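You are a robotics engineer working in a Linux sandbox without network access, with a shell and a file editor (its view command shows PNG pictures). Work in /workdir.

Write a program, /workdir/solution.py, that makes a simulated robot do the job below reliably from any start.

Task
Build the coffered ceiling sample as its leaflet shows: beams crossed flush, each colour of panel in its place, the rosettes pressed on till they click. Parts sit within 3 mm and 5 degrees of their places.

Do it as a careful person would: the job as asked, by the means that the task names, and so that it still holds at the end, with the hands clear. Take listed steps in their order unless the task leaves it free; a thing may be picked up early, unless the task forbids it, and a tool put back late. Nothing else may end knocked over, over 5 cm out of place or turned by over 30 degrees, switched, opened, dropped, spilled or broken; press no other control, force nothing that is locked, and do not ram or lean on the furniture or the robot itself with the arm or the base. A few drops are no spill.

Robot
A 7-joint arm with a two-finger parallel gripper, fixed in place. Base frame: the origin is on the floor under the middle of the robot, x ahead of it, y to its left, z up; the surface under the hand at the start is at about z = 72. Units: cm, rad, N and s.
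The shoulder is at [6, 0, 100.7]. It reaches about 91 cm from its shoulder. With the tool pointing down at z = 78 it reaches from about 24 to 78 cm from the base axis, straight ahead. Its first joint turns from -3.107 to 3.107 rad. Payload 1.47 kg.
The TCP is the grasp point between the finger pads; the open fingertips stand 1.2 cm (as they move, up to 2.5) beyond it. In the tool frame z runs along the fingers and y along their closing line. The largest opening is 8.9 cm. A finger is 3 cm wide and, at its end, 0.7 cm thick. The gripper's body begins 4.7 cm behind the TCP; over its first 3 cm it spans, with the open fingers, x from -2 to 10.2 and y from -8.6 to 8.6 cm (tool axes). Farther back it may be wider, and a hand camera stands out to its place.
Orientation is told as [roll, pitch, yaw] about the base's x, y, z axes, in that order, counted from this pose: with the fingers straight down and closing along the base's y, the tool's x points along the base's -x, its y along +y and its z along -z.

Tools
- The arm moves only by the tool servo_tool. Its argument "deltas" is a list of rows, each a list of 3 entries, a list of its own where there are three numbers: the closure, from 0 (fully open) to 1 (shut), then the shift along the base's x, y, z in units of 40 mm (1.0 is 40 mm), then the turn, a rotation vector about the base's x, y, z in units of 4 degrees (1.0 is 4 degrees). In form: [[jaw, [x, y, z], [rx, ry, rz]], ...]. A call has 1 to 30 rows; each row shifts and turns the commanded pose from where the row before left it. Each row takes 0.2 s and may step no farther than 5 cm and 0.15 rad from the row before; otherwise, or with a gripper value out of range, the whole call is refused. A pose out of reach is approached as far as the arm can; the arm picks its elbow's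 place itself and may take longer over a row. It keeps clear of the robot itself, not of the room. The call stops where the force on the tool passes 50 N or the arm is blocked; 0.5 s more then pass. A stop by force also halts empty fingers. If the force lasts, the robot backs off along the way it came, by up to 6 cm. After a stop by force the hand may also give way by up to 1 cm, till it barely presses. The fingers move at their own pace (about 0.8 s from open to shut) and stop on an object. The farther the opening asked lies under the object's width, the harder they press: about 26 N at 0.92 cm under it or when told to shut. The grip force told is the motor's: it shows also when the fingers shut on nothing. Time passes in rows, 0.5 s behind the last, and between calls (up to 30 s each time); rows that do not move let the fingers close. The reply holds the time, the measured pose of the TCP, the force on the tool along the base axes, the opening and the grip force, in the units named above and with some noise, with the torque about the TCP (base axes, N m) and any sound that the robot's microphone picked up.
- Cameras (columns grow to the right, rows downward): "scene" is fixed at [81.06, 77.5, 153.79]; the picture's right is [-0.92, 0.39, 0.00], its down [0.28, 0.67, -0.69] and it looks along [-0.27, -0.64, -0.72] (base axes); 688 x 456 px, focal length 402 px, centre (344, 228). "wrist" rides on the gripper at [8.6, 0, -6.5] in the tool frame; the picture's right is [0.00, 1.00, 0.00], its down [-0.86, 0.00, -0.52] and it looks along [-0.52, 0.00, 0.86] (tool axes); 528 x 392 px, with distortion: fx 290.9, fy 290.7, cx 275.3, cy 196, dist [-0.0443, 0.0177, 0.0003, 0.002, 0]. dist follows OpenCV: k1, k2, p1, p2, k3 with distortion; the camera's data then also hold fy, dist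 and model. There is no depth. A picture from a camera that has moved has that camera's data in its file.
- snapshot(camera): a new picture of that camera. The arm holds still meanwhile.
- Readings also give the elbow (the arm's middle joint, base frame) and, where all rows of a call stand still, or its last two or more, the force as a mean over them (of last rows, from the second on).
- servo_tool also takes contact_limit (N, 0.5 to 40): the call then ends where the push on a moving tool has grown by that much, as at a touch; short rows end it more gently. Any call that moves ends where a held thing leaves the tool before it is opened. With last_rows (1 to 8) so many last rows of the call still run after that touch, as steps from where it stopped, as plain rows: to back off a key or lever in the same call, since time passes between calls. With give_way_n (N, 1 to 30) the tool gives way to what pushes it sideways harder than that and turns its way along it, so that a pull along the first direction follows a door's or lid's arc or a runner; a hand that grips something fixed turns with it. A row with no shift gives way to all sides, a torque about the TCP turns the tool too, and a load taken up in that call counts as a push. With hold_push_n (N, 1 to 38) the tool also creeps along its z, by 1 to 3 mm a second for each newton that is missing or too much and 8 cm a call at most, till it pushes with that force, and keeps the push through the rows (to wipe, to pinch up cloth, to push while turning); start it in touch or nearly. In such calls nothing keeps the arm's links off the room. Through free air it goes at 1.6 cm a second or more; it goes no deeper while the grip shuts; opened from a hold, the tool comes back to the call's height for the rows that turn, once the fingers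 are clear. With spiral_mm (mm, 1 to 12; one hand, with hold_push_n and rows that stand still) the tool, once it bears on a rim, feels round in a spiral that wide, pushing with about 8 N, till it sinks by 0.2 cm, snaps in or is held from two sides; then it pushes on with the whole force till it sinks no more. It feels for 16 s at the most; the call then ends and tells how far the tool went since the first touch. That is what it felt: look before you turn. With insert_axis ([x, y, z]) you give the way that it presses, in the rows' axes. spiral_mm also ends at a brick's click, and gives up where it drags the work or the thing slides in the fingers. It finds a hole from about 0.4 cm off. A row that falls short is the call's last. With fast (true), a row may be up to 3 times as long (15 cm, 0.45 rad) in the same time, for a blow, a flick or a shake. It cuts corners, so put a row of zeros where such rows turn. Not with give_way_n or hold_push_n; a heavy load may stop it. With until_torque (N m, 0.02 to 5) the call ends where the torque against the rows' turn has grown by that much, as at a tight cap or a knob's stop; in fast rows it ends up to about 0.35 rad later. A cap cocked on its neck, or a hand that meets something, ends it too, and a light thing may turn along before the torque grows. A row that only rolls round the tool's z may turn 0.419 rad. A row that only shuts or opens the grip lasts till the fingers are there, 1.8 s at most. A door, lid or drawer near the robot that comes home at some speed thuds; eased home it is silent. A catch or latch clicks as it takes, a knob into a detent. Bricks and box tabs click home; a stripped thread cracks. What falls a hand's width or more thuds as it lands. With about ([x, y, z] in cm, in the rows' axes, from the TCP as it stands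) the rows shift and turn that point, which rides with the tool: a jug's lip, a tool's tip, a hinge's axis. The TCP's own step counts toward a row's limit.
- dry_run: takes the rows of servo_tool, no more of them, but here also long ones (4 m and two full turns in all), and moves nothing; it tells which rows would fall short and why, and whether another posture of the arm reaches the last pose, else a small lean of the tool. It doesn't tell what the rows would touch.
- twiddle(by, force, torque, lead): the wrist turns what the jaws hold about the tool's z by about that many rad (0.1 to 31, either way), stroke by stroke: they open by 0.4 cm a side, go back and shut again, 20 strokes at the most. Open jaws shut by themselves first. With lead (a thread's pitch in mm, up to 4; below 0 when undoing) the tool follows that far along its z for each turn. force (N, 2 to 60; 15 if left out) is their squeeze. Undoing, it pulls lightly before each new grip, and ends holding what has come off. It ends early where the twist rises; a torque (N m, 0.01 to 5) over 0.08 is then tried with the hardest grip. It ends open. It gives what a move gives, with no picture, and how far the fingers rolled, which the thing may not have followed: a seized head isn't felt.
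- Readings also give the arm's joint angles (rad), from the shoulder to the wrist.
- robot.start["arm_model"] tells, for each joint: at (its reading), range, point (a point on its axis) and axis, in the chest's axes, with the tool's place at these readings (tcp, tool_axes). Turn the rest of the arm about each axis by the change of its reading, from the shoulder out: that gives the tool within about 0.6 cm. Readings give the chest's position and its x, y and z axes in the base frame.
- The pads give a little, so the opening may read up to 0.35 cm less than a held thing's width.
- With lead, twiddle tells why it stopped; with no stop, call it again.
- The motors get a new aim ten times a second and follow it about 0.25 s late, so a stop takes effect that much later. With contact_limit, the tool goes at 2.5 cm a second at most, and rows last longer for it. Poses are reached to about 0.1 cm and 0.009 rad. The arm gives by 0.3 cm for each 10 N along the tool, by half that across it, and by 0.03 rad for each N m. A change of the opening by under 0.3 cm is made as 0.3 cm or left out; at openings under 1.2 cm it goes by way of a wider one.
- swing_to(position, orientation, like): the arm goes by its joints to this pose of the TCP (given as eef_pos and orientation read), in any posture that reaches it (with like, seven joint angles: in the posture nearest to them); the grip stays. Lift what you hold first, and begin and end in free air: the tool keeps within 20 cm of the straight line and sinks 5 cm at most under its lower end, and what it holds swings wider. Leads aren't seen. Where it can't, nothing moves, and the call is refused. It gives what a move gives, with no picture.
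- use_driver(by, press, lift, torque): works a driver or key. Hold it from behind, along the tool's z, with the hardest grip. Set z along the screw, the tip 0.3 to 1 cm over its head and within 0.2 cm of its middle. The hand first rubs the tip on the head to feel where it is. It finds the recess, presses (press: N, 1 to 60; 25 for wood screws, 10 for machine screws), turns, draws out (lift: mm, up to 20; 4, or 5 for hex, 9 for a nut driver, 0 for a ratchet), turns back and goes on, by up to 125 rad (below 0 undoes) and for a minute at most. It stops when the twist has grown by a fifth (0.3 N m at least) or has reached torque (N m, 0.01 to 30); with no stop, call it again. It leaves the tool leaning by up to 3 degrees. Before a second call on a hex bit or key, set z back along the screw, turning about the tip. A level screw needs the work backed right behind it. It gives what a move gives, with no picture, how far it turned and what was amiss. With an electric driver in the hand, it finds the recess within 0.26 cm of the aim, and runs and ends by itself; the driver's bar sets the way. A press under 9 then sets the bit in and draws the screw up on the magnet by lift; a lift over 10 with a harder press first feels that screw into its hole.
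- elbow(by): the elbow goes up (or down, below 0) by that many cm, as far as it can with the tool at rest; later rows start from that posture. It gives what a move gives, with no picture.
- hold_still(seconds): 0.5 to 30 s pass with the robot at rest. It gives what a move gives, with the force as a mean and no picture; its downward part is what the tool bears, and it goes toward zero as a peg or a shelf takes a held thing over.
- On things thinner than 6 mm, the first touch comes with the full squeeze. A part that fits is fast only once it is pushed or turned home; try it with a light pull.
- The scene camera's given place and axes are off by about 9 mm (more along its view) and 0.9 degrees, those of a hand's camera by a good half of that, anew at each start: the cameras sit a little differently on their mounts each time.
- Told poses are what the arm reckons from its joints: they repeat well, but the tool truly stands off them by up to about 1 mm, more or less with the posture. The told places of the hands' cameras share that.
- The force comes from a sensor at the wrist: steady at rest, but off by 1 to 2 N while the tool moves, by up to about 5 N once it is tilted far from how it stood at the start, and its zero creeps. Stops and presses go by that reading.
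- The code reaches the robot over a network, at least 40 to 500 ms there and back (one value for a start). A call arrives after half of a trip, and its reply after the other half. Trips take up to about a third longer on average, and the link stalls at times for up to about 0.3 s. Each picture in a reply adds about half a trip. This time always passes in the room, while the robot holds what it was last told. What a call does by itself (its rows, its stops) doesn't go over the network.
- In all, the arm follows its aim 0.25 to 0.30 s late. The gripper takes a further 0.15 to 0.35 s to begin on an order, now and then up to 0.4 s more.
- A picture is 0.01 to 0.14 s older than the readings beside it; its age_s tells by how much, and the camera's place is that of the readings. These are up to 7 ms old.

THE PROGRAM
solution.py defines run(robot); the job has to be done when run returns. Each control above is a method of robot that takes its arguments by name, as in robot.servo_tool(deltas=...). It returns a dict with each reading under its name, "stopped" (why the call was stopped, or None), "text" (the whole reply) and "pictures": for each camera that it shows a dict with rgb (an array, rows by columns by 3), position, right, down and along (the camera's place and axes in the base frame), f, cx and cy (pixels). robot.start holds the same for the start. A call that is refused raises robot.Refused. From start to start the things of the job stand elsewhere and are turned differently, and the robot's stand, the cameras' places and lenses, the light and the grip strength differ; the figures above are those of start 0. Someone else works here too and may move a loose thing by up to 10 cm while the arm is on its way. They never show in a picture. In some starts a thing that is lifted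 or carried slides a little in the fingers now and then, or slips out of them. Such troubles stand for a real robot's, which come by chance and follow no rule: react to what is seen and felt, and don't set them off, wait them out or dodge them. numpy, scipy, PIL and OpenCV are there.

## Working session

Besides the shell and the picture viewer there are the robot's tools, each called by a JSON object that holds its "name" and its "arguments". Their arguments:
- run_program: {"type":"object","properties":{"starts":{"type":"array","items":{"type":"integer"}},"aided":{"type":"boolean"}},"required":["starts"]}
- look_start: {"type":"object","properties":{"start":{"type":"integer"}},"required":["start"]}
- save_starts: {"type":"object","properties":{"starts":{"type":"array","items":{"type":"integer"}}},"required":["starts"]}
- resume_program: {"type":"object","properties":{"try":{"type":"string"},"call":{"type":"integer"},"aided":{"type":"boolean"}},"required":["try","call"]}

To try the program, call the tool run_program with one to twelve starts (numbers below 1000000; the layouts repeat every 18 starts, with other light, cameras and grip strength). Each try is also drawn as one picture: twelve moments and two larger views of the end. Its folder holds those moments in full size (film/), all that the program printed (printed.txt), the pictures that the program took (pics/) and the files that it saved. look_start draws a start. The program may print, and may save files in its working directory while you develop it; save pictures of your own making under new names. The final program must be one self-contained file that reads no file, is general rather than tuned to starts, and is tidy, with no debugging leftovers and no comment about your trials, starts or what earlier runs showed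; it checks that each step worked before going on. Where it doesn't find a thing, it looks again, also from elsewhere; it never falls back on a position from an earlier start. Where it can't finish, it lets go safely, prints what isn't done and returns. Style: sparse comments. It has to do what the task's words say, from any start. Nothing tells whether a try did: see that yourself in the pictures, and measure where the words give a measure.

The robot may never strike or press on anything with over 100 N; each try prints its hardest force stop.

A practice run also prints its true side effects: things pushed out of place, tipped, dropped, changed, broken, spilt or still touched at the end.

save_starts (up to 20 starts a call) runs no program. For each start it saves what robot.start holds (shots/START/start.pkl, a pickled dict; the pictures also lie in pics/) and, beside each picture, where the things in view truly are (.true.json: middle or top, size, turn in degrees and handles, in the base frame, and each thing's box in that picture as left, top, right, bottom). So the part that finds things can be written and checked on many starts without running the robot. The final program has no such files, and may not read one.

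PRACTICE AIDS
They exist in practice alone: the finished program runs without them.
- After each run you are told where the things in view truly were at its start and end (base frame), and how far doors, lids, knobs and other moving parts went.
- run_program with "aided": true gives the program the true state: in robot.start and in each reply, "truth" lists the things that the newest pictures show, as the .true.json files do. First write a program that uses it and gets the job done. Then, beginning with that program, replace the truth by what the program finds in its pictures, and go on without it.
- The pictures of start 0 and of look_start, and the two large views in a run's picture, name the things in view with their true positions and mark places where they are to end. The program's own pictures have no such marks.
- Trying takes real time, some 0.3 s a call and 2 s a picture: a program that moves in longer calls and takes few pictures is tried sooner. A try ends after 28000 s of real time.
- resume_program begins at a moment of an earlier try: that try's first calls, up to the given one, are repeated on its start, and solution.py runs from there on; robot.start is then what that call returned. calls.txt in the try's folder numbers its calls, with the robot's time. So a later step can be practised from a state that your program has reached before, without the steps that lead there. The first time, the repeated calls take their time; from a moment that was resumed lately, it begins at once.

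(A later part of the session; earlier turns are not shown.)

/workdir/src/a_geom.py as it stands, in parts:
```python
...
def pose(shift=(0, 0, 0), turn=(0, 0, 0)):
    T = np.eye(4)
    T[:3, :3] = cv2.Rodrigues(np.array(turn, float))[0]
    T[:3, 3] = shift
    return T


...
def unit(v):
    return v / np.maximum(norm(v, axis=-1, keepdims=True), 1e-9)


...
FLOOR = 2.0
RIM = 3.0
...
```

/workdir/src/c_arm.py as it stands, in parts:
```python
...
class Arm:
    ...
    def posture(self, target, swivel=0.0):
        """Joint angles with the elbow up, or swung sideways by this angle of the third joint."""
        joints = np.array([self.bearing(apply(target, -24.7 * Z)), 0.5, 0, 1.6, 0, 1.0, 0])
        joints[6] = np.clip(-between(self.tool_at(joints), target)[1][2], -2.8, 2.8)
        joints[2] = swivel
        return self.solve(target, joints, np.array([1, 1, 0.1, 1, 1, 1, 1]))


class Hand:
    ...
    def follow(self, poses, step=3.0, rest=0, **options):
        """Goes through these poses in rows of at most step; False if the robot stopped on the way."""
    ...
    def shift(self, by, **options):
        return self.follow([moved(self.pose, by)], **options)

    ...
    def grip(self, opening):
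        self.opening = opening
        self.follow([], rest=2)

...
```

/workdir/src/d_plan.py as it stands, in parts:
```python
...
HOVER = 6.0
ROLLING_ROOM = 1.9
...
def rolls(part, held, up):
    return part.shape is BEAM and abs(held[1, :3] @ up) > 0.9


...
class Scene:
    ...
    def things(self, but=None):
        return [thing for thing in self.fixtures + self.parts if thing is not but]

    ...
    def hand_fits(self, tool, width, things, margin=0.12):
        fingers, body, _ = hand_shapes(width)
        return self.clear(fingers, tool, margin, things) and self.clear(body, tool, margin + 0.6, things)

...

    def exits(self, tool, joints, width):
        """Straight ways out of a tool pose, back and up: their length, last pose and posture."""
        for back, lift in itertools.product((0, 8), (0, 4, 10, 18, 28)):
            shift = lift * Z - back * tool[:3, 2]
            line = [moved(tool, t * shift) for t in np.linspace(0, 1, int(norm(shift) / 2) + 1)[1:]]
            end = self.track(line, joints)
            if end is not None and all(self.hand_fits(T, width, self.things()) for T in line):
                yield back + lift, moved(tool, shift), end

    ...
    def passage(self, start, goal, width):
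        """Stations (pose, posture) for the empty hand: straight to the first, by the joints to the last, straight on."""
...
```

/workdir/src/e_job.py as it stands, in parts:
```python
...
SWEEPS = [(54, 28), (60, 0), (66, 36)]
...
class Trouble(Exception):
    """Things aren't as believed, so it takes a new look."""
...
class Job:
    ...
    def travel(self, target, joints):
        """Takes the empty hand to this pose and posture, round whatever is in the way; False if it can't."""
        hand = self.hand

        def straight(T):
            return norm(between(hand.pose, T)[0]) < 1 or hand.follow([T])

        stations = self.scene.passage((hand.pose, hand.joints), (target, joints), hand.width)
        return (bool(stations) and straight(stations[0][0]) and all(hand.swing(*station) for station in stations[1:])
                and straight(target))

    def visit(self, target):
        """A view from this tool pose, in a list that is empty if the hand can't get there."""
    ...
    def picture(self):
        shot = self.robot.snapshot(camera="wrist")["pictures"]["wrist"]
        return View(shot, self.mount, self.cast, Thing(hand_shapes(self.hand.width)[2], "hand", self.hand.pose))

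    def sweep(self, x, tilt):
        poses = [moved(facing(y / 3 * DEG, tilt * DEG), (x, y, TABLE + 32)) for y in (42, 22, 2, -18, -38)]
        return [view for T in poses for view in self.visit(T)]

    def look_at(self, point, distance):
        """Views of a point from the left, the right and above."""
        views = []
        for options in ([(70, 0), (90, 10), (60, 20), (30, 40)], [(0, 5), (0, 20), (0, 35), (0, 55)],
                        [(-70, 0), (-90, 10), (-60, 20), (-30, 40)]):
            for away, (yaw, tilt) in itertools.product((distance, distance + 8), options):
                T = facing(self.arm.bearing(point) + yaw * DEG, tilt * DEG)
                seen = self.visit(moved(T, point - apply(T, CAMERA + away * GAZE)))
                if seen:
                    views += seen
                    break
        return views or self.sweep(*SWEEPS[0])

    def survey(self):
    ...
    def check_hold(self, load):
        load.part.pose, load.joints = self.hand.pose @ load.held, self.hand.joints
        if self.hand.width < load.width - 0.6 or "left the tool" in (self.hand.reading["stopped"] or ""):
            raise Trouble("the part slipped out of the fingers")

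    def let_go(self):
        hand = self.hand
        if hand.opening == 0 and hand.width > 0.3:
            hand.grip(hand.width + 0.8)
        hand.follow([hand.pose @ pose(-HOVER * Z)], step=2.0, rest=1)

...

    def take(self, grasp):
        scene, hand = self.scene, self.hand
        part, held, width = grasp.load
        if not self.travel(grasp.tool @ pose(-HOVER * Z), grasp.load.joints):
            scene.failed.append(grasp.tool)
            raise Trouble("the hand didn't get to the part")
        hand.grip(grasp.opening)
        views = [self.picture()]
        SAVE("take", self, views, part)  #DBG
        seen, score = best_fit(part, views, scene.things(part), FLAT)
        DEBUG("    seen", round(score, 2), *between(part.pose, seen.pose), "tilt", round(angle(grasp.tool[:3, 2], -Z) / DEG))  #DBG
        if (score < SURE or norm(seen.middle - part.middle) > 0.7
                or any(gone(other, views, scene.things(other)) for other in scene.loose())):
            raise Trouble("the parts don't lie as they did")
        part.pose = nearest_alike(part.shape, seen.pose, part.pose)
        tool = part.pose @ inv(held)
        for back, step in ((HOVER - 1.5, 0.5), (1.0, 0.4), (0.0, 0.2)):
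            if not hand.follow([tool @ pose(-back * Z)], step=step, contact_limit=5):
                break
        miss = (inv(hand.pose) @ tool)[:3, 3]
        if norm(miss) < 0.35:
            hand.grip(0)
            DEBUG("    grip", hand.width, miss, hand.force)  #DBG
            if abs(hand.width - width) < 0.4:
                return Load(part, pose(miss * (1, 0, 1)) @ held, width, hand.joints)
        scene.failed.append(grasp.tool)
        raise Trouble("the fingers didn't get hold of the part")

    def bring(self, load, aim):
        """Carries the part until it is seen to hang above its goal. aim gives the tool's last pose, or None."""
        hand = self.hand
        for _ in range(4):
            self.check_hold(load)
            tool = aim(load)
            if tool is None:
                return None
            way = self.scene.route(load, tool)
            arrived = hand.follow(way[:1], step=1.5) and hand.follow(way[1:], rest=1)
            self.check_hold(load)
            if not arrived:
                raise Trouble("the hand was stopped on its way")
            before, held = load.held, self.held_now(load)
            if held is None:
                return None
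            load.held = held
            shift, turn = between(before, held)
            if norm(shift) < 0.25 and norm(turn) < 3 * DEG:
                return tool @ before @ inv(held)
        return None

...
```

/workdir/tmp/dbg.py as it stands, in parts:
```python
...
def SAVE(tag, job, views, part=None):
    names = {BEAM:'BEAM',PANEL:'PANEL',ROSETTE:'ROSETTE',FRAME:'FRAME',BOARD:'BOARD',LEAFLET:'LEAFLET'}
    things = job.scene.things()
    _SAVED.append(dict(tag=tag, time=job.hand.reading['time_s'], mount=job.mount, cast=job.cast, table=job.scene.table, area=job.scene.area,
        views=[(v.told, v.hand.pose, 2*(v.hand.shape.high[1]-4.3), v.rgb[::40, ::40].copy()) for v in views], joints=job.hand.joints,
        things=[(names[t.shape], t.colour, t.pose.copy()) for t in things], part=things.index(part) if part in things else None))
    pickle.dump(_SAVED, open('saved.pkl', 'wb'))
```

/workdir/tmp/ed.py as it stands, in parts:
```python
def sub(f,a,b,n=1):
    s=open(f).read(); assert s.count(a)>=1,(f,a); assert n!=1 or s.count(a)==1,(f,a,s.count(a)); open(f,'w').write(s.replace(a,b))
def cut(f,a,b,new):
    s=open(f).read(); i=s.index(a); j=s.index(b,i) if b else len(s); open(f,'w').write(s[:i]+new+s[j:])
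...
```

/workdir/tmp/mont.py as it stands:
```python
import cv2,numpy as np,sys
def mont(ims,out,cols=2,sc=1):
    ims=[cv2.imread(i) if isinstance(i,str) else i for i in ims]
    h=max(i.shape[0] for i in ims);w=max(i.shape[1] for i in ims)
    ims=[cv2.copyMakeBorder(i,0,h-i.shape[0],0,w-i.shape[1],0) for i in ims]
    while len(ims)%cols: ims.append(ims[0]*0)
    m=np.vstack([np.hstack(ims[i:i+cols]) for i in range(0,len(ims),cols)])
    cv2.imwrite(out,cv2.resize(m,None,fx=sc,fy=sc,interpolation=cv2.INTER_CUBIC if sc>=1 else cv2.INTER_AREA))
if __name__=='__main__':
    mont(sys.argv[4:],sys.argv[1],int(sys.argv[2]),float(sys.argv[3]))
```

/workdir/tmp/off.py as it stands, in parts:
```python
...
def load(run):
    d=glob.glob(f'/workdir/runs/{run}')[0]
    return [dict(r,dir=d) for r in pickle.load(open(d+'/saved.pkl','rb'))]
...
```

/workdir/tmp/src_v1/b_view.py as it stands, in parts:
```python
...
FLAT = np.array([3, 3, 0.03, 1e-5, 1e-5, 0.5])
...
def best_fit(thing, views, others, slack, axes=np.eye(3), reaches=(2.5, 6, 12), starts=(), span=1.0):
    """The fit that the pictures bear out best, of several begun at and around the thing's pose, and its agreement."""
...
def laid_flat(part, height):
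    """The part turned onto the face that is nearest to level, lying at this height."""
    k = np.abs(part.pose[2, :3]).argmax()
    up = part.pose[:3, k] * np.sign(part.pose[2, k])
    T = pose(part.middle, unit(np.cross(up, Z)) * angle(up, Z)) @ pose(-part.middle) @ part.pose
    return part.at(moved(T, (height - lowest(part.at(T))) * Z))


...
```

```bash
cd /workdir && cat src/a_geom.py; cat build.sh inj.sh tmp/dbg.py tmp/log.sh tmp/lg.sh; cat tmp/t24.py
```

```text
"""Builds the coffered ceiling sample: lower beams, upper beams, panels, rosettes.

Lengths are in cm. A pose is a 4 x 4 matrix, in the base frame unless said otherwise.
"""
import heapq
import itertools
from collections import Counter, namedtuple
from functools import lru_cache

import cv2
import numpy as np
from numpy.linalg import inv, norm
from scipy.optimize import least_squares
from scipy.spatial import ConvexHull, cKDTree
from scipy.spatial.transform import Rotation

X, Y, Z = np.eye(3)
DEG = np.pi / 180


# ---------------------------------------------------------------- geometry

def pose(shift=(0, 0, 0), turn=(0, 0, 0)):
    T = np.eye(4)
    T[:3, :3] = cv2.Rodrigues(np.array(turn, float))[0]
    T[:3, 3] = shift
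    return T


def from_axes(x, y, z, origin):
    return np.vstack([np.c_[x, y, z, origin], [0, 0, 0, 1]])


def apply(T, points):
    return np.asarray(points) @ T[:3, :3].T + T[:3, 3]


def moved(T, shift=(0, 0, 0), turn=(0, 0, 0)):
    """T turned about its own origin and shifted, both in the outer axes."""
    out = pose(turn=turn) @ T
    out[:3, 3] = T[:3, 3] + shift
    return out


def between(A, B):
    """The shift and turn that take pose A to pose B."""
    return B[:3, 3] - A[:3, 3], Rotation.from_matrix(B[:3, :3] @ A[:3, :3].T).as_rotvec()


def unit(v):
    return v / np.maximum(norm(v, axis=-1, keepdims=True), 1e-9)


def dot(a, b):
    return (a * b).sum(-1)


def angle(a, b):
    return np.arccos(np.clip(dot(unit(a), unit(b)), -1, 1))


def box(xs, ys, zs):
    return list(itertools.product(xs, ys, zs))


def lathe(profile, x=0.0, y=0.0, sides=20):
    turns = np.arange(sides) * 2 * np.pi / sides
    return [(x + r * np.cos(a), y + r * np.sin(a), z) for r, z in profile for a in turns]


def square_ring(inner, outer, zs):
    bars = [(inner, outer), (-outer, -inner)]
    return [box(b, (-outer, outer), zs) for b in bars] + [box((-outer, outer), b, zs) for b in bars]


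class Shape:
    """A union of convex pieces, with sample points along its edges and over its skin."""

    def __init__(self, pieces, rings=(), spacing=0.5, roughness=0.025):
        self.roughness = roughness
        hulls = [ConvexHull(np.array(p, float)) for p in pieces]
        self.planes = [np.unique(h.equations.round(5) + 0.0, axis=0) for h in hulls]
        self.corners = np.vstack([h.points for h in hulls])
        self.low, self.high = self.corners.min(0), self.corners.max(0)
        self.middle = (self.low + self.high) / 2
        self.edges = np.concatenate([self._edges(h) for h in hulls] + [self._ring(*r) for r in rings])
        self.sharp = np.abs(dot(self.edges[:, 2], self.edges[:, 3]) - 0.8) > 0.1999
        skin = np.concatenate([self._skin(h, spacing) for h in hulls])
        skin = skin[self.distance(skin[:, 0] + 0.03 * skin[:, 1]) > 0.01]
        skin = skin[np.unique((skin[:, 0] / spacing).round(), axis=0, return_index=True)[1]]
        self.skin = np.vstack([skin[:, 0], self.corners])
        core = skin[:, 0] - 0.2 * skin[:, 1]
        self.core = np.random.default_rng(0).permutation(core[self.distance(core) < -0.1])

    def _edges(self, hull):
        """Rows of point, direction and the normals of the two faces that meet there."""
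        rows = []
        for i, k in np.argwhere(hull.neighbors > np.arange(len(hull.neighbors))[:, None]):
            n1, n2 = hull.equations[[i, hull.neighbors[i, k]], :3]
            if n1 @ n2 < 0.9998:
                a, b = hull.points[np.delete(hull.simplices[i], k)]
                count = max(1, int(min(6 * norm(b - a) ** 0.5, 5 * norm(b - a))))
                rows += [(a + (b - a) * (t + 0.5) / count, unit(b - a), n1, n2) for t in range(count)]
        rows = np.array(rows)
        for own, other in ((2, 3), (3, 2)):
            n, m = rows[:, own], rows[:, other]
            inward = unit(n * dot(n, m)[:, None] - m)
            rows = rows[self.distance(rows[:, 0] + 0.02 * n + 0.04 * inward) > 0.01]
        return rows

    @staticmethod
    def _ring(centre, normal, radius):
        turns = np.linspace(0, 2 * np.pi, int(8 + 24 * radius), endpoint=False)
        out = np.c_[np.cos(turns), np.sin(turns), 0 * turns]
        return np.array([(centre + radius * o, np.cross(Z, o), normal, normal) for o in out])

    @staticmethod
    def _skin(hull, spacing):
        out = []
        for (a, b, c), plane in zip(hull.points[hull.simplices], hull.equations):
            n = int(max(norm(a - b), norm(b - c), norm(c - a)) / spacing) + 1
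            i, j = np.triu_indices(n + 1)
            points = a + np.outer(i, b - a) / n + np.outer(j - i, c - a) / n
            out.append(np.stack([points, np.broadcast_to(plane[:3], points.shape)], 1))
        return np.concatenate(out)

    def distance(self, points):
        """Signed distance; too small rather than too large beyond an edge."""
        return np.min([(points @ p[:, :3].T + p[:, 3]).max(-1) for p in self.planes], axis=0)

    def cast(self, eye, rays, grow=0.0):
        """How many ray lengths each ray goes before it enters the shape."""
        rays = np.where(np.abs(rays) < 1e-9, 1e-9, rays)
        a, b = (self.low - grow - eye) / rays, (self.high + grow - eye) / rays
        near = np.flatnonzero(np.minimum(a, b).max(1) < np.maximum(a, b).min(1))
        out = np.full(len(rays), np.inf)
        for planes in self.planes if len(near) else ():
            rate = planes[:, :3] @ rays[near].T + 1e-12
            t = (grow - planes[:, :3] @ eye - planes[:, 3])[:, None] / rate
            enter = np.where(rate < 0, t, -np.inf).max(0)
            leave = np.where(rate > 0, t, np.inf).min(0)
            out[near] = np.minimum(out[near], np.where((enter < leave) & (enter > 0), enter, np.inf))
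        return out


class Thing:
    def __init__(self, shape, colour, where):
        self.shape, self.colour, self.pose = shape, colour, where

    def at(self, where):
        return Thing(self.shape, self.colour, where)

    @property
    def middle(self):
        return apply(self.pose, self.shape.middle)

    def distance(self, points, limit=3.0):
        """Distance of each point; only a lower bound where it is beyond the limit."""
        local = apply(inv(self.pose), points)
        out = np.maximum(self.shape.low - local, local - self.shape.high).max(-1)
        near = out < limit
        if near.any():
            out[near] = self.shape.distance(local[near])
        return out


def first_hit(things, eye, rays, grow=0.0):
    """For each ray, how far it goes and the colour of the thing that it meets."""
    reach, colour = np.full(len(rays), np.inf), np.full(len(rays), "", "U5")
    for thing in things:
        back = inv(thing.pose)
        t = thing.shape.cast(apply(back, eye), rays @ back[:3, :3].T, grow)
        colour[t < reach] = thing.colour
        reach = np.minimum(reach, t)
    return reach, colour


# ---------------------------------------------------------------- the kit and the hand

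PIN = 4.6
PIN_TOP = 3.8
FLOOR = 2.0
RIM = 3.0
CROSSINGS = list(itertools.product((-PIN, PIN), repeat=2))

FRAME = Shape(square_ring(12.82, 14.98, (0.12, RIM - 0.07)), spacing=1.0)
BOARD = Shape([box((-15, 15), (-15, 15), (-FLOOR, 0))]
              + [lathe([(0.3, 0), (0.3, PIN_TOP)], x, y, 8) for x, y in CROSSINGS], spacing=3.0)
BEAM = Shape([box((-12.7, 12.7), (-1, 1), (-1.5, 0))]
             + [box(xs, (-1, 1), (0, 1.5)) for xs in ((-12.7, -5.65), (-3.55, 3.55), (5.65, 12.7))],
             rings=[(np.array([x, 0, z]), n, 0.34) for x in (-PIN, PIN) for z, n in ((0, Z), (-1.5, -Z))])
PANEL = Shape([box((-3.5, 3.5), (-3.5, 3.5), (0, 0.6)), lathe([(0.8, 0.6), (0.8, 2.9), (0.3, 3.6)])]
              + square_ring(2.6, 3.1, (0.6, 0.9)))
ROSETTE = Shape([lathe([(1.2, 0), (1.25, 1.02), (0.75, 1.45), (0.2, 1.6)], sides=36)],
                rings=[(0.9 * Z, Z, 1.26), (0 * Z, -Z, 0.36)], spacing=0.3, roughness=0.06)
LEAFLET = Shape([box((0, -0.5), (-21.2, 21.2), (0,)) + box((-14.7, -15.2), (-21.2, 21.2), (26.5,))], spacing=1.0)


def fingertip(width):
    """How far the fingertips stand beyond the TCP at this opening."""
    return np.interp(width, [0, 1.8, 2.7, 3.6, 4.5, 6.2, 7.5, 8.9], [2.42, 2.5, 2.48, 2.43, 2.35, 2.05, 1.7, 1.2])


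@lru_cache(None)
def _hand_shapes(width):
    y, tip = width / 2, fingertip(width)
    finger = [box((-1.55, 1.55), (y, y + 0.75), (tip - 4.4, tip)),
              box((-1.0, 1.0), (y + 0.3, y + 1.45), (tip - 6, tip - 1.5))
              + box((-1.0, 1.0), (y + 0.3, y + 1.05), (tip - 0.5,))]
    knuckle = box((-1.6, 1.6), (y, y + 1.7), (tip - 4.1,)) + box((-1.6, 1.6), (y - 0.2, y + 4.3), (tip - 6.5, -7))
    body = [box((-2.9, 2.9), (-5.3, 5.3), (-15, -5.5)), box((-5.3, -2.9), (-2.3, 2.3), (-13.2, -7.8)),
            lathe([(4.6, -29), (4.6, -14)], sides=10)]
    camera = [box((7, 10.8), (-1.8, 1.8), (-10, -5.2)), box((2.9, 9), (-1, 1), (-12.5, -8.5))]

    def pair(pieces):
        return [np.array(p) * (1, side, 1) for p in pieces for side in (1, -1)]

    return (Shape(pair(finger), spacing=0.4), Shape(pair([knuckle]) + body + camera, spacing=1.2),
            Shape(pair(finger + [knuckle]), spacing=3.0))


def hand_shapes(width):
    """The fingers, the rest of the hand, and the part of it that the wrist camera sees."""
    return _hand_shapes(round(float(width), 1))


#!/bin/bash
cd /workdir
if [ "$1" = final ]; then cat src/*.py | grep -v '#DBG' > solution.py; else cat src/*.py tmp/dbg.py > solution.py; fi
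python3 -c "import ast;ast.parse(open('solution.py').read())"; wc -l solution.py
#!/bin/bash
cd /workdir; ./build.sh; sed "s/PB/$1/;s/PP/$2/;s/PR/$3/" tmp/inject.py >> solution.py
if [ -n "$4" ]; then cat >> solution.py <<F
_undone = Job.undone
Job.undone = lambda self: [p for p in _undone(self) if any(p is q for q in self.scene.places[:$4])]
Job.inspect = lambda self: None
F
fi


import pickle, time
np.set_printoptions(precision=3, suppress=True, linewidth=200)
import builtins
def DEBUG(*a):
    with open('log.txt', 'a') as f: builtins.print(*a, file=f)
def print(*a):
    DEBUG(*a)
    if not str(a[0]).startswith(' '): builtins.print(*a)
_KNOWN = ('time_s','eef_pos','orientation','wrist_force','ft_torque','gripper_width','grip_force','joint angles','elbow','chest position','chest axes',"joints allow a turn about the tool's z of",'mean force','stops so far')
def EXTRA(r):
    extra = [l for l in r['text'].split('\n') if l.split(':')[0] not in _KNOWN and 'changed by as much' not in l and 'it sank and bears' not in l and 'since the first touch' not in l]
    if extra: print('      !', r['time_s'], r['eef_pos'], r['gripper_width'], extra)
_SAVED = []
def SAVE(tag, job, views, part=None):
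    names = {BEAM:'BEAM',PANEL:'PANEL',ROSETTE:'ROSETTE',FRAME:'FRAME',BOARD:'BOARD',LEAFLET:'LEAFLET'}
    things = job.scene.things()
    _SAVED.append(dict(tag=tag, time=job.hand.reading['time_s'], mount=job.mount, cast=job.cast, table=job.scene.table, area=job.scene.area,
        views=[(v.told, v.hand.pose, 2*(v.hand.shape.high[1]-4.3), v.rgb[::40, ::40].copy()) for v in views], joints=job.hand.joints,
        things=[(names[t.shape], t.colour, t.pose.copy()) for t in things], part=things.index(part) if part in things else None))
    pickle.dump(_SAVED, open('saved.pkl', 'wb'))
#!/bin/bash
# condensed log of a run: only the unusual lines
for d in /workdir/runs/$1; do echo "== $(basename $d)"; f=$d/log.txt; [ -f $f ] || f=$d/printed.txt; python3 - $f <<'P'
import sys,re
L=open(sys.argv[1]).read().split('\n'); head=None; last=None
def nums(s): return [float(x) for x in re.findall(r'-?\d+\.\d*(?:e-?\d+)?|-?\d+',s)]
for l in L:
    t=l.strip(); show=True
    if ' from ' in l and not l.startswith(' '):
        name=l.split(' from')[0]; head=l; show=False
        if trouble if 'trouble' in dir() else False: print(re.sub(r' +',' ',head)[:150]); head=None
        trouble=False
    elif t.startswith('frame'): l=l.split('[')[1][:24]+' leaflet '+l.split(']')[-2]
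    elif t.startswith('seen'): n=nums(t); show=n[0]<.5 or max(map(abs,n[1:4]))>.3
    elif t.startswith(('grip','press')): show=False
    elif t.startswith('held'): show='SLID' in t or nums(t)[0]<.5; l=t.split(']')[0]+']'+t.split('|')[1]
    elif t.startswith('down 0 '): show=nums(t)[3]>.25
    elif t.startswith('down ['): show=nums(t)[2]>.55
    elif t.startswith('rests'): show=nums(t)[0]<.55
    elif t.startswith('seated'): n=nums(t.split(')')[1]); show=n[0]<.5 or sum(x*x for x in n[1:4])>.2**2
    elif 'heard: snap' in t: show=False
    elif t.startswith('seed'): n=nums(t); show=max(n[4:6])>.2
    elif not l.startswith(' '): trouble=True
    if show and t:
        if head: print(re.sub(r' +',' ',head.split(' from')[0]+' t='+head.split()[-1])); head=None
        print('  ',re.sub(r' +',' ',l.strip()).replace('; the commanded pose is now the measured one','')[:170])
P
done
#!/bin/bash
/workdir/tmp/log.sh $1 | grep -v 'down 0\|seated.* 0.0 \|leaflet\| t=\|down felt' | sed -E 's/([0-9]\.[0-9])[0-9]+/\1/g; s/^ *//; s/^(lower|upper|gold|blue|white) ?(beam|panel) \([^)]*\)//; s/^rosette \([^)]*\)//' | cut -c1-120 | awk '!s[$0]++ || /INJECT/' | head -${2:-20}
from off import *
for run in sorted(glob.glob('../runs/02[34]_*')):
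    R=[r for r in load(os.path.basename(run)) if r['tag']=='take' and abs(r['things'][r['part']][2][2,1])>.8]
    for r in R[:2]:
        th=[Thing(globals()[k],c,T) for k,c,T in r['things']]; p=th[r['part']]; sc=scene_of(r,th); pl=next(x for x in sc.places if not sc.holder(x))
        t=time.time(); g,up=sc.plan(p,pl); t1=time.time()
        if g is None: print(run[-8:],pl.name,'NONE',round(t1-t),flush=True); continue
        T=sc.rest_for(g.load,up,pl); q=sc.track(sc.route(g.load,T)+[T],g.load.joints)
        print(run[-8:],pl.name,round(t1-t),g.load.held[:3,3].round(1),T[:3,3].round(0),T[:3,2].round(1),q.round(1),round(sc.arm_gap(q)),flush=True)
```

```bash
cd /workdir && cat src/b_view.py; ls runs | tail -30
```

```text
# ---------------------------------------------------------------- pictures

TABLE_TINT = np.array([0.118, 0.2])
SURE = 0.42
FREE = np.array([3, 3, 3, 0.5, 0.5, 0.5])
FLAT = np.array([3, 3, 0.03, 1e-5, 1e-5, 0.5])


def tint_of(rgb):
    """Redness and yellowness, which shading hardly changes."""
    log = np.log(cv2.GaussianBlur(np.float32(rgb), (0, 0), 0.9) + 2)
    return np.stack([log[..., 0] - log[..., 1], log[..., 1] - log[..., 2]], -1)


class View:
    """A wrist picture: where it was taken from, and how well each pixel fits each colour."""

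    def __init__(self, picture, mount, cast, hand):
        self.told = from_axes(*(picture[k] for k in ("right", "down", "along", "position")))
        self.pose = self.told @ mount
        self.hand = hand
        self.focal = np.array([picture["f"], picture.get("fy", picture["f"])])
        self.centre = np.array([picture["cx"], picture["cy"]]) - 0.5
        self.dist = np.array(picture.get("dist", np.zeros(5)), float)
        self.rgb = np.asarray(picture["rgb"])
        self.size = np.array(self.rgb.shape[1::-1])
        self.image = 16 * np.sqrt(cv2.GaussianBlur(np.float32(self.rgb), (0, 0), 0.6) + 40)
        self.cast = cast
        self._masks = {}

    @property
    def eye(self):
        return self.pose[:3, 3]

    def mask(self, colour):
        if not self._masks:
            red, yellow = np.moveaxis(tint_of(self.rgb) - np.float32(self.cast), -1, 0)
            ruddy = red - 0.4 * yellow
            glare = (cv2.GaussianBlur(np.float32(self.rgb), (0, 0), 0.9).min(-1) - 235) / 30
            margins = {"brown": np.minimum((ruddy - 0.115) / 0.1, (red - 0.1) / 0.1),
                       "gold": np.minimum((yellow - 0.42) / 0.2, (0.125 - ruddy) / 0.1),
                       "white": np.maximum((0.115 - np.hypot(red, yellow)) / 0.15, glare),
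                       "blue": (-0.2 - red - yellow) / 0.4}
            self._masks = {k: np.clip(m + 0.5, 0, 1) for k, m in margins.items()}
        return self._masks[colour]

    def project(self, points, camera=None):
        camera = self.pose if camera is None else camera
        local = (points - camera[:3, 3]) @ camera[:3, :3]
        x, y = (np.clip(local[..., k] / np.maximum(local[..., 2], 1e-3), -2, 2) for k in (0, 1))
        k1, k2, p1, p2, k3 = self.dist
        r = x * x + y * y
        scale = 1 + r * (k1 + r * (k2 + r * k3)) + 2 * (p1 * y + p2 * x)
        return np.stack([x * scale + p2 * r, y * scale + p1 * r], -1) * self.focal + self.centre

    def rays(self, pixels):
        flat = cv2.undistortPoints(((pixels - self.centre) / self.focal)[:, None], np.eye(3), self.dist)[:, 0]
        return np.c_[flat, np.ones(len(flat))] @ self.pose[:3, :3].T

    def within(self, pixels, margin=4):
        return ((pixels > margin) & (pixels < self.size - 1 - margin)).all(-1)

    def sees(self, points, things):
        rays = points - self.eye
        return (self.within(self.project(points)) & (first_hit([self.hand], self.eye, rays, 0.12)[0] > 1)
                & (first_hit(things, self.eye, rays, -0.02)[0] > 1))


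def pixel_values(image, pixels):
    u, v = np.moveaxis(np.rint(pixels).astype(int), -1, 0)
    return image[np.clip(v, 0, image.shape[0] - 1), np.clip(u, 0, image.shape[1] - 1)]


class Outline:
    """The edge points of a thing that a view should show."""

    def __init__(self, view, thing, others):
        self.view, self.colour = view, thing.colour
        point, along, n1, n2 = np.moveaxis(thing.shape.edges, 1, 0)
        to_eye = unit(apply(inv(thing.pose), view.eye) - point)
        front1, front2 = dot(n1, to_eye) > 0, dot(n2, to_eye) > 0
        keep = np.flatnonzero((front1 != front2) | (front1 & thing.shape.sharp))
        keep = keep[view.sees(apply(thing.pose, point[keep]), [thing] + others)]
        out = unit(np.cross(along, to_eye))[keep]
        self.out = out * np.where(dot(out, (n1 + n2)[keep]) < 0, -1, 1)[:, None]
        self.point, self.along = point[keep], along[keep]
        beside = apply(thing.pose, self.point + 0.08 * self.out) - view.eye
        behind = first_hit([thing] + others, view.eye, beside)[1]
        self.rim = (front1 != front2)[keep] & ~np.isin(behind, (thing.colour, "print"))

    def match(self, where, reach, by_colour):
        """Points, their picture normals, the edge pixel found for each, and how clear that is."""
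        view = self.view
        use = self.rim if by_colour else np.ones(len(self.point), bool)
        point = self.point[use]
        if not len(point):
            return point, np.zeros((0, 2)), np.zeros((0, 2)), np.zeros(0)
        pixel = view.project(apply(where, point))
        along, out = (view.project(apply(where, point + 0.01 * d[use])) - pixel for d in (self.along, self.out))
        normal = unit(along[:, ::-1] * (1, -1))
        normal *= np.where(dot(normal, out) < 0, -1, 1)[:, None]
        steps = np.arange(-reach - 1, reach + 1.01, 0.5)
        grid = np.float32(pixel[:, None] + normal[:, None] * steps[:, None])
        image = view.mask(self.colour) if by_colour else view.image
        profile = cv2.remap(image, grid[..., 0], grid[..., 1], cv2.INTER_CUBIC, borderMode=cv2.BORDER_REPLICATE)
        change = profile[:, :-2] - profile[:, 2:]
        slope = (change - 0.06) / 0.15 if by_colour else (norm(change, axis=2) - 1.5) / 5
        left, mid, right = slope[:, :-2], slope[:, 1:-1], slope[:, 2:]
        peaks = mid * ((mid >= left) & (mid >= right))
        best = np.arange(len(point)), (peaks * np.exp(-0.7 * (steps[2:-2] / reach) ** 2)).argmax(1)
        curve = np.minimum(left[best] - 2 * mid[best] + right[best], -1e-6)
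        offset = steps[2:-2][best[1]] + np.clip(0.25 * (left[best] - right[best]) / curve, -0.5, 0.5)
        return point, normal, pixel + normal * offset[:, None], np.clip(peaks[best], 0, 1)


def refine(thing, views, others, slack, axes=np.eye(3), reach=6, prior=None):
    """Fits the thing to the pictures; slack is how far it may shift and turn in the given axes."""
    where = thing.pose
    prior = where if prior is None else prior
    stiff = np.kron(np.eye(2), axes.T) / slack[:, None]
    stages = [(True, (reach, reach)), (True, (reach / 2, 3))] if reach > 3 else []
    for by_colour, reaches in stages + [(False, (min(reach, 2.5), 2, 1.5, 1.5))]:
        outlines = [Outline(view, thing.at(where), others) for view in views]
        for span in reaches:
            matches = [(o.view, *o.match(where, span, by_colour)) for o in outlines]
            for scale in (span / 2, span / 4):
                rows, misses = [stiff], [-stiff @ np.concatenate(between(prior, where))]
                for view, point, normal, found, clear in matches:
                    P = apply(where, point)
                    pixel = view.project(P)
                    miss = dot(found - pixel, normal)
                    rate = dot(view.project(P + 0.01 * np.eye(3)[:, None]) - pixel, normal).T / 0.01
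                    weight = np.sqrt(clear / (1 + (miss / scale) ** 2) * 25 / max(len(P), 100)) / 0.3
                    rows.append(np.c_[rate, np.cross(P - where[:3, 3], rate)] * weight[:, None])
                    misses.append(miss * weight)
                step = np.linalg.lstsq(np.vstack(rows), np.concatenate(misses), rcond=None)[0]
                where = moved(where, step[:3], step[3:])
    return thing.at(where)


def colour_share(thing, view, others):
    """How much of the thing the view should show, and how much of that has the thing's colour."""
    points = apply(thing.pose, thing.shape.core[:200])
    seen = view.sees(points, others)
    if not seen.any():
        return 0.0, 0.0
    return seen.mean(), (pixel_values(view.mask(thing.colour), view.project(points[seen])) > 0.4).mean()


def agreement(thing, views, others):
    """From 0 to 1: how well the pictures bear out the thing's edges and colour."""
    marks, lengthwise, shares = [], [], []
    for view in views:
        outline = Outline(view, thing, others)
        point, _, found, clear = outline.match(thing.pose, 3, False)
        points = apply(thing.pose, point)
        allowed = 0.7 + thing.shape.roughness * view.focal[0] / norm(points - view.eye, axis=1)
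        marks.append(np.sqrt(clear) * np.exp(-0.5 * (norm(found - view.project(points), axis=1) / allowed) ** 2))
        lengthwise.append(np.abs(outline.along[:, 0]) > 0.99)
        shares.append(colour_share(thing, view, others))
    marks, lengthwise = np.concatenate(marks), np.concatenate(lengthwise)
    groups = [marks[lengthwise], marks[~lengthwise]] if thing.shape is BEAM else [marks]
    seen, right = np.transpose(shares)
    return np.mean([g.sum() / (len(g) + 2) for g in groups]) * (seen @ right) / max(seen.sum(), 1e-6)


def best_fit(thing, views, others, slack, axes=np.eye(3), reaches=(2.5, 6, 12), starts=(), span=1.0):
    """The fit that the pictures bear out best, of several begun at and around the thing's pose, and its agreement."""
    def rate(fit):
        return agreement(fit, views, others)

    fits = [refine(thing, views, others, slack, axes, reach) for reach in reaches]
    fits += [refine(thing.at(T), views, others, slack, axes, max(reaches), thing.pose) for T in starts]
    best = max(fits, key=rate)
    if thing.shape is BEAM and span:
        along = max((best.at(best.pose @ pose(x * X)) for x in np.arange(-span, span, 0.1)), key=rate)
        best = max(best, refine(along, views, others, slack, axes, 2.5), key=rate)
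    return best, rate(best)


def gone(thing, views, others):
    """Whether the pictures show the thing's spot without its colour."""
    seen, right = np.transpose([colour_share(thing, view, others) for view in views])
    return seen.max() > 0.5 and seen @ right < 0.6 * seen.sum()


class Evidence:
    """Where the pictures show a colour that the known things don't account for."""

    def __init__(self, views, colour, known):
        self.maps = []
        for view in views:
            shown = view.mask(colour)[::2, ::2]
            v, u = np.indices(shown.shape)
            rays = view.rays(2.0 * np.c_[u.ravel(), v.ravel()])
            depth = np.where(first_hit([view.hand], view.eye, rays, 0.25)[0] < np.inf, 0, np.inf)
            self.maps.append((view, rays, np.where(depth.reshape(shown.shape), 2.5 * shown - 1.5, 0), depth.reshape(shown.shape)))
        self.colour = colour
        for thing in known:
            self.explain(thing)

    def explain(self, thing):
        for view, rays, score, depth in self.maps:
            np.minimum(depth, first_hit([thing], view.eye, rays)[0].reshape(depth.shape), out=depth)
            if thing.colour in (self.colour, "print"):
                same = first_hit([thing], view.eye, rays, 0.25)[0].reshape(depth.shape) < np.inf
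                score[same] = np.minimum(score[same], 0.1)

    def score(self, points):
        total = count = 0
        for view, _, score, depth in self.maps:
            pixel = view.project(points)
            seen = view.within(pixel, 0) & ((points - view.eye) @ view.pose[:3, 2] < pixel_values(depth, pixel / 2))
            total = total + seen * pixel_values(score, pixel / 2)
            count = count + seen
        return total / (count + 0.5)

    def seeds(self, low, high, rng):
        """Points between two heights that show the colour from all sides, the best first."""
        points = []
        for view, rays, score, _ in self.maps:
            solid = np.flatnonzero(cv2.erode(np.uint8(score > 0.4), np.ones((2, 2))).ravel() & (rays[:, 2] < -0.2))
            picked = rays[rng.choice(solid, min(6000, 8 * len(solid)))]
            points.append(view.eye + picked * ((rng.uniform(low, high, len(picked)) - view.eye[2]) / picked[:, 2])[:, None])
        points = np.vstack(points)
        score = self.score(points)
        return points[np.argsort(-score)[:(score > 0.45).sum()]]

    def search(self, shape, poses, flat, rng, keep=8):
        """Improves the best of these poses by random steps; flat ones stay level."""
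        core = shape.core[:70]
        size = norm(shape.high - shape.low) / 2

        def rate(T):
            return self.score(core @ np.swapaxes(T[..., :3, :3], -1, -2) + T[..., None, :3, 3]).mean(-1)

        poses = poses[np.argsort(-rate(poses))[:keep]]
        for spread in np.geomspace(0.25 + size / 10, 0.1, 6 if flat else 10):
            steps = rng.normal(size=(len(poses), 30, 6)) * spread * ((1, 1, 0, 0, 0, 1) if flat else 1)
            steps[:, 0] = 0
            trial = np.repeat(poses[:, None], 30, 1)
            turns = Rotation.from_rotvec(steps[..., 3:].reshape(-1, 3) / size).as_matrix()
            trial[..., :3, :3] = turns.reshape(-1, 30, 3, 3) @ trial[..., :3, :3]
            trial[..., :3, 3] += steps[..., :3]
            rates = rate(trial)
            poses = trial[np.arange(len(poses)), rates.argmax(1)]
        order = np.argsort(-rates.max(1))
        return poses[order], rates.max(1)[order]


def find_fixture(shape, views, known, base, rng):
    """Finds a large white thing that stands level, faces away from the robot and has its origin at this height."""
    evidence = Evidence(views, "white", known)
    seeds = evidence.seeds(base, base + shape.high[2], rng)
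    seeds = seeds[norm(seeds[:, :2], axis=1) < 85]
    best = (None, 0.0)
    for _ in range(5):
        if best[1] > 0.55 or not len(seeds):
            break
        poses = []
        for seed, point in zip(rng.choice(seeds, 6000), rng.choice(shape.core, 6000)):
            T = pose(turn=Z * rng.uniform(-50, 50) * DEG)
            poses.append(moved(T, [*(seed - apply(T, point))[:2], base]))
        poses, _ = evidence.search(shape, np.array(poses), True, rng, keep=30)
        fits = [refine(Thing(shape, "white", T), views, known, FLAT * (1, 1, 6, 1, 1, 1), reach=20) for T in poses[:12]]
        best = max([best] + [(fit, agreement(fit, views, known)) for fit in fits], key=lambda pair: pair[1])
        seeds = seeds[fits[0].distance(seeds) > 8]
    return best[0] if best[1] > SURE else None


def calibrate(frame, views):
    """Finds how the camera sits on its mount, and the frame's pose, from views of the frame."""
    def unpack(x):
        return pose(x[:3], x[3:6]), moved(frame.pose, x[6:9], x[9] * Z)

    def misses(x):
        mount, where = unpack(x)
        return np.concatenate([dot(view.project(apply(where, point), view.told @ mount) - found, normal) * clear
                               for view, point, normal, found, clear in matches] + [x[:3], 60 * x[3:6]])

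    x = np.zeros(10)
    for reach in (24, 16, 8, 4, 2.5, 2, 2):
        mount, where = unpack(x)
        matches = []
        for view in views:
            view.pose = view.told @ mount
            outline = Outline(view, frame.at(where), [])
            match = outline.match(where, reach, reach > 3)
            matches.append((view, *(m if reach > 3 else m[outline.rim] for m in match)))
        x = least_squares(misses, x, loss="soft_l1", f_scale=reach / 8).x
    mount, where = unpack(x)
    for view in views:
        view.pose = view.told @ mount
    return mount, frame.at(where)


def lowest(thing):
    return apply(thing.pose, thing.shape.corners)[:, 2].min()


def laid_flat(part, height):
    """The part turned onto the face that is nearest to level, lying at this height."""
    k = np.abs(part.pose[2, :3]).argmax()
    up = part.pose[:3, k] * np.sign(part.pose[2, k])
    T = pose(part.middle, unit(np.cross(up, Z)) * angle(up, Z)) @ pose(-part.middle) @ part.pose
    return part.at(moved(T, (height - lowest(part.at(T))) * Z))


def supported(part, others, table):
    """Whether the part rests on something without being sunk into it."""
    skin = apply(part.pose, part.shape.skin)
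    return abs(min([lowest(part) - table] + [thing.distance(skin).min() for thing in others])) < 0.4


def variants(shape, T, flat):
    """Poses that fill nearly the same space as T."""
    if shape is BEAM:
        return [T @ pose(turn=X * a * DEG) for a in range(0, 360, 180 if flat else 45)]
    if shape is ROSETTE and not flat:
        tips = [(0, 0), (0, 180)] + box(range(0, 360, 45), (40, 90, 140), (0,))
        return [pose(apply(T, shape.middle), tip[0] * DEG * Z) @ pose(turn=tip[1] * DEG * X) @ pose(-shape.middle)
                for tip in tips]
    return [T]


def fit_at_seed(shape, colour, seed, evidence, views, known, table, flat, rng):
    count = 300 if flat else 2500
    if flat:
        turns = Rotation.from_rotvec(np.outer(rng.uniform(-np.pi, np.pi, count), Z))
    else:
        turns = Rotation.from_quat(rng.normal(size=(count, 4)))
    poses = np.tile(np.eye(4), (count, 1, 1))
    poses[:, :3, :3] = turns.as_matrix()
    poses[:, :3, 3] = seed - turns.apply(rng.choice(shape.core, count))
    if flat:
        poses[:, 2, 3] = table - shape.low[2]
    poses, rates = evidence.search(shape, poses, flat, rng, keep=8 if flat else 16)
    rough = Thing(shape, colour, poses[0])
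    if rates[0] < 0.1:
        return rough, 0.0
    views = sorted(views, key=lambda v: -colour_share(rough, v, known)[0] / norm(v.eye - seed))[:4]
    starts = poses[:2 if flat else {BEAM: 2, PANEL: 12, ROSETTE: 1}[shape]]
    slack = FLAT if flat else FREE
    fits = [refine(rough.at(V), views, known, slack) for T in starts for V in variants(shape, T, flat)]
    fits = [f for f in fits if supported(f, known, table) and evidence.score(apply(f.pose, shape.core[:200])).mean() > 0.12]
    if not fits:
        return rough, 0.0
    return best_fit(max(fits, key=lambda f: agreement(f, views, known)), views, known, slack, reaches=(2.5,))


def find_parts(shape, colour, wanted, views, known, table, only_flat, rng):
    """Finds parts of one kind that aren't known yet, lying flat on the table or anyhow."""
    evidence = Evidence(views, colour, known)
    seeds = evidence.seeds(table + 0.2, table + ((2.8 if shape is BEAM else 1.0) if only_flat else 9), rng)
    seeds = seeds[norm(seeds[:, :2], axis=1) < 100]
    found = []
    for _ in range(wanted + 6):
        if len(found) == wanted or not len(seeds):
            break
        part, score = fit_at_seed(shape, colour, seeds[0], evidence, views, known + found, table, True, rng)
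        if not only_flat:
            askew, askew_score = fit_at_seed(shape, colour, seeds[0], evidence, views, known + found, table, False, rng)
            DEBUG("   seed", colour, seeds[0], len(seeds), round(score, 2), round(askew_score, 2), askew.middle, askew.pose[2, :3])  #DBG
            if askew_score > score + 0.05:
                part, score = askew, askew_score
        seeds = seeds[norm(seeds - seeds[0], axis=1) > 1.5]
        if score > SURE:
            found.append(part)
            evidence.explain(part)
            seeds = seeds[evidence.score(seeds) > 0.45]
        seeds = seeds[part.distance(seeds) > (0.5 if score > SURE else 1.5)]
    return found
011_start6
011_start7
011_start8
011_start9
012_start6
013_start7
014_start9
015_start7
016_start7
017_start8
018_start8
019_start8
020_start8
021_start9
022_start10
022_start11
022_start12
022_start13
022_start14
022_start23
023_start0
023_start15
023_start16
023_start17
024_start0
024_start1
024_start16
024_start17
024_start4
024_start7
```

```bash
cd /workdir && cat tmp/ed.py tmp/inject.py tmp/off.py && tmp/lg.sh 024_start0 30
```

```text
def sub(f,a,b,n=1):
    s=open(f).read(); assert s.count(a)>=1,(f,a); assert n!=1 or s.count(a)==1,(f,a,s.count(a)); open(f,'w').write(s.replace(a,b))
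def cut(f,a,b,new):
    s=open(f).read(); i=s.index(a); j=s.index(b,i) if b else len(s); open(f,'w').write(s[:i]+new+s[j:])
A,B,C,D,E=['/workdir/src/'+x+'.py' for x in('a_geom','b_view','c_arm','d_plan','e_job')]

_follow = Hand.follow
_P = {'beam': PB, 'panel': PP, 'rosette': PR}
_state = {}
def _faulty(self, poses, step=3.0, rest=0, **options):
    if 'rng' not in _state:
        _state['rng'] = np.random.default_rng(int(abs(np.asarray(self.robot.start['pictures']['scene']['rgb']).sum()))); _state['last'] = -1e9
    rng = _state['rng']
    if self.opening == 0 and self.width > 1 and len(poses) > 3 and rest == 1 and self.reading['time_s'] > _state['last'] + 130:
        kind = 'panel' if self.width < 1.8 else 'beam' if self.width < 2.2 else 'rosette'
        if self.width < 2.7 and rng.random() < _P[kind]:
            k = int(rng.integers(0, len(poses))); _state['last'] = self.reading['time_s']
            if k: _follow(self, poses[:k])
            self.opening = self.width + 0.5; _follow(self, poses[k:k + 3], rest=1); self.opening = 0; _follow(self, [], rest=3)
            DEBUG('      ! INJECT', kind, k, len(poses), self.pose[:3, 3])
            return False
    return _follow(self, poses, step, rest, **options)
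Hand.follow = _faulty
import builtins as _b
def print(*a):
    DEBUG(*a)
    if str(a[0]).startswith(('Giving', 'The ceil')): _b.print(str(a[0])[:150])
import sys,json,glob,time,pickle,os
for f in sorted(glob.glob('/workdir/src/[a-m]_*.py')): exec(compile(open(f).read(),f,'exec'))
from mont import mont
np.set_printoptions(precision=3,suppress=True,linewidth=170)
NCAM=from_axes((0,1,0),(-.8562,0,-.5167),(-.5167,0,.8562),(8.615,0,-6.468))
def pic(f):
    p=json.load(open(f.replace('.png','.json'))); p['rgb']=cv2.imread(f)[...,::-1]; return p
def mk(p,mount,cast,w=8.9):
    v=View(p,mount,cast,None); v.hand=Thing(hand_shapes(w)[2],'hand',v.told@inv(NCAM)); return v
def overlay(v,things,sc=2,crop=None):
    im=cv2.resize(v.rgb[...,::-1].copy(),None,fx=sc,fy=sc,interpolation=cv2.INTER_CUBIC)
    for t in things:
        o=Outline(v,t,[k for k in things if k is not t])
        for u,r in zip(v.project(apply(t.pose,o.point)),o.rim):
            x,y=((u+.5)*sc-1).round().astype(int); im[y:y+2,x:x+2]=(0,255,0) if r else (255,0,255)
    if crop is not None:
        c=np.clip(v.project(things[0].middle),crop,v.size-crop); x,y=((c-crop)*sc).astype(int); im=im[y:y+int(2*crop*sc),x:x+int(2*crop*sc)]
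    return im
DEBUG=lambda *a: None
SAVE=lambda *a: None
_P={}
def load(run):
    d=glob.glob(f'/workdir/runs/{run}')[0]
    return [dict(r,dir=d) for r in pickle.load(open(d+'/saved.pkl','rb'))]
def restore(r):
    d=r['dir']
    if d not in _P: _P[d]=[(f,np.array(json.load(open(f))['position'])) for f in sorted(glob.glob(d+'/pics/*wrist.json'))]
    vs=[]
    for told,hp,w,thumb in r['views']:
        c=[pic(f.replace('.json','.png')) for f,p in _P[d] if norm(p-told[:3,3])<.05]
        p=min(c,key=lambda p:np.abs(p['rgb'][::40,::40].astype(int)-thumb).sum())
        vs.append(View(p,r['mount'],r['cast'],Thing(hand_shapes(w)[2],'hand',hp)))
    th=[Thing(globals()[k],c,T) for k,c,T in r['things']]
    part=None if r['part'] is None else th[r['part']]
    return vs,part,[t for t in th if t is not part]
def scene_of(r,th):
    sc=Scene(Arm(pickle.load(open('/workdir/shots/2/start.pkl','rb'))),r['table']); sc.fixtures=[t for t in th if t.shape in(FRAME,BOARD,LEAFLET)]; sc.frame=sc.fixtures[0]; sc.leaflet=sc.fixtures[2]
    sc.parts=[t for t in th if t not in sc.fixtures]; sc.places=places_in(sc.frame.pose); sc.area=r['area']; return sc
== 024_start0
! INJECT beam 12 16 [62.0 6.1 83.2]
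: the part slipped out of the fingers
seed brown [61.6 16.4 80.5] 10342 0.0 0.8 [58.7 9.0 76.7] [ 0.1 -0.9 0.0]
 from [58.7 9.0 76.7] [ 0.1 -0.9 0.0] up [ 1. -0. -0.] 106.8
held [0.6 0.7] [-0.3 -0.0 0.2] [ 0.0 0.0 -0.0] SLID
held [0.6 0.8 ] [ 0.0 -0.0 0.1] [-0.0 -0.0 -0. ] SLID
! INJECT beam 1 13 [ 49.6 -16.2 81.8 ]
seed brown [ 47.2 -29.5 72.8] 8624 0.4 0.8 [ 45.3 -23.8 72.9] [0.0 1. 0.0]
 from [ 45.3 -23.8 72.9] [0.0 1. 0.0] up [ 1. -0. -0.] 273.3
: the parts don't lie as they did
seed brown [ 47.3 -22.0 79.8] 4182 0.0 0.8 [ 48.0 -21.9 84.6] [ 1. 0.0 -0. ]
 from [ 48.0 -21.9 84.6] [ 1. 0.0 -0. ] up [ 0. -0. 1.] 344.0
seed brown [ 48.8 -20.6 74.9] 4287 0.0 0.8 [ 48.0 -21.9 84.6] [-1. -0.0 0.0]
 from [ 48.0 -21.9 84.6] [-1. -0.0 0.0] up [ 0. -0. 1.] 379.1
seed brown [ 47.9 -21.7 78.5] 4228 0.0 0.8 [ 48.0 -21.9 84.6 ] [-1. -0.0 0.0]
 from [ 48.0 -21.9 84.6 ] [-1. -0.0 0.0] up [ 0. -0. 1.] 414.4
seed brown [ 46.8 -21.6 74.8] 4251 0.0 0.8 [ 48.0 -21.9 84.6 ] [-1. -0.0 0. ]
 from [ 48.0 -21.9 84.6 ] [-1. -0.0 0. ] up [ 0. -0. 1.] 450.5
seed brown [ 47.5 -21.9 79.3] 4206 0.0 0.8 [ 48.0 -21.9 84.6] [1. 0.0 0.0]
 from [ 48.0 -21.9 84.6] [1. 0.0 0.0] up [ 0. -0. 1.] 486.6
seed brown [ 46.9 -22.1 79.0] 4177 0.0 0.8 [ 48.0 -21.9 84.6] [1. 0.0 0. ]
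 from [ 48.0 -21.9 84.6] [1. 0.0 0. ] up [ 0. -0. 1.] 522.2
seed brown [ 48.5 -21.3 78.3] 4230 0.0 0.8 [ 48.0 -21.9 84.6] [1. 0.0 0.0]
 from [ 48.0 -21.9 84.6] [1. 0.0 0.0] up [ 0. -0. 1.] 557.6
seed brown [ 47.2 -22.0 79.0 ] 4349 0.0 0.8 [ 48.0 -21.9 84.6 ] [1. 0.0 0.0]
 from [ 48.0 -21.9 84.6 ] [1. 0.0 0.0] up [ 0. -0. 1.] 592.7
seed brown [ 47.4 -22.1 73.7] 4154 0.0 0.8 [ 48.0 -21.9 84.6] [-1. -0.0 0.0]
 from [ 48.0 -21.9 84.6] [-1. -0.0 0.0] up [ 0. -0. 1.] 627.9
seed brown [ 48.1 -22.1 78.6] 4243 0.0 0.8 [ 48.0 -21.9 84.6 ] [1. 0.0 0. ]
```

```bash
cd /workdir/tmp && cat > e30.py <<'EOF'
from ed import *
cut(E,"    def let_go(self):","    def take(self, grasp):",'''    def let_go(self, room=0.8):
        hand = self.hand
        if hand.holding:
            hand.grip(hand.width + room)
        hand.follow([hand.pose @ pose(-HOVER * Z)], step=1.0, rest=1)

    def withdraw(self):
        """Lowers whatever is held until it bears, lets go and backs off."""
        hand = self.hand
        hand.follow([], rest=2)
        if hand.holding:
            hand.shift((self.scene.table - hand.pose[2, 3]) * Z, step=0.3, contact_limit=3)
        elif self.scene.hand_fits(hand.pose, hand.width, self.scene.things(), 1.5):
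            return
        self.let_go()

''')
cut(E,"        stations = self.scene.passage(","        return (bool(stations)",'''        stations = self.scene.passage((hand.pose, hand.joints), (target, joints), hand.width)
        if not stations and not any(self.scene.exits(hand.pose, hand.joints, hand.width, 10)):
            hand.shift(6 * Z + 2 * unit(self.arm.shoulder - hand.pose[:3, 3]), step=0.5, contact_limit=4)
            stations = self.scene.passage((hand.pose, hand.joints), (target, joints), hand.width)
''')
sub(E,'''        self.check_hold(load)
        self.let_go()
        views = [self.picture()]
        SAVE("rest", self, views, part)  #DBG
        seen, score = best_fit(laid_flat(part, scene.table), views, scene.things(part), FLAT)
''','''        self.check_hold(load)
        room, height = (ROLLING_ROOM, FLOOR + RIM) if rolls(part, load.held, up) else (0.8, 0)
        self.let_go(room)
        views = [self.picture()]
        SAVE("rest", self, views, part)  #DBG
        seen, score = best_fit(laid_flat(part, scene.table + height), views, scene.things(part), FLAT)
''')
sub(E,'''        return views or self.sweep(*SWEEPS[0])
''','''        views = views or self.sweep(*SWEEPS[0])
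        if not views:
            raise Trouble("the hand can't get to a viewpoint")
        return views
''')
sub(C,'''    @property
    def clicked(self):''','''    @property
    def holding(self):
        return self.opening == 0 and self.width > 0.3

    @property
    def clicked(self):''')
sub(D,'''    def exits(self, tool, joints, width):
        """Straight ways out of a tool pose, back and up: their length, last pose and posture."""
        for back, lift in itertools.product((0, 8), (0, 4, 10, 18, 28)):
''','''    def exits(self, tool, joints, width):
        """Straight ways out of a tool pose, back and up: their length, last pose and posture."""
        for back, lift in itertools.product((0, 8), (0, 4, 10, 18, 28)):
''')
sub(E,"not any(self.scene.exits(hand.pose, hand.joints, hand.width, 10))","not any(way[0] for way in self.scene.exits(hand.pose, hand.joints, hand.width))")
EOF
python3 e30.py && cd .. && ./inj.sh 0.8 0 0 4
```

```text
1554 solution.py
```

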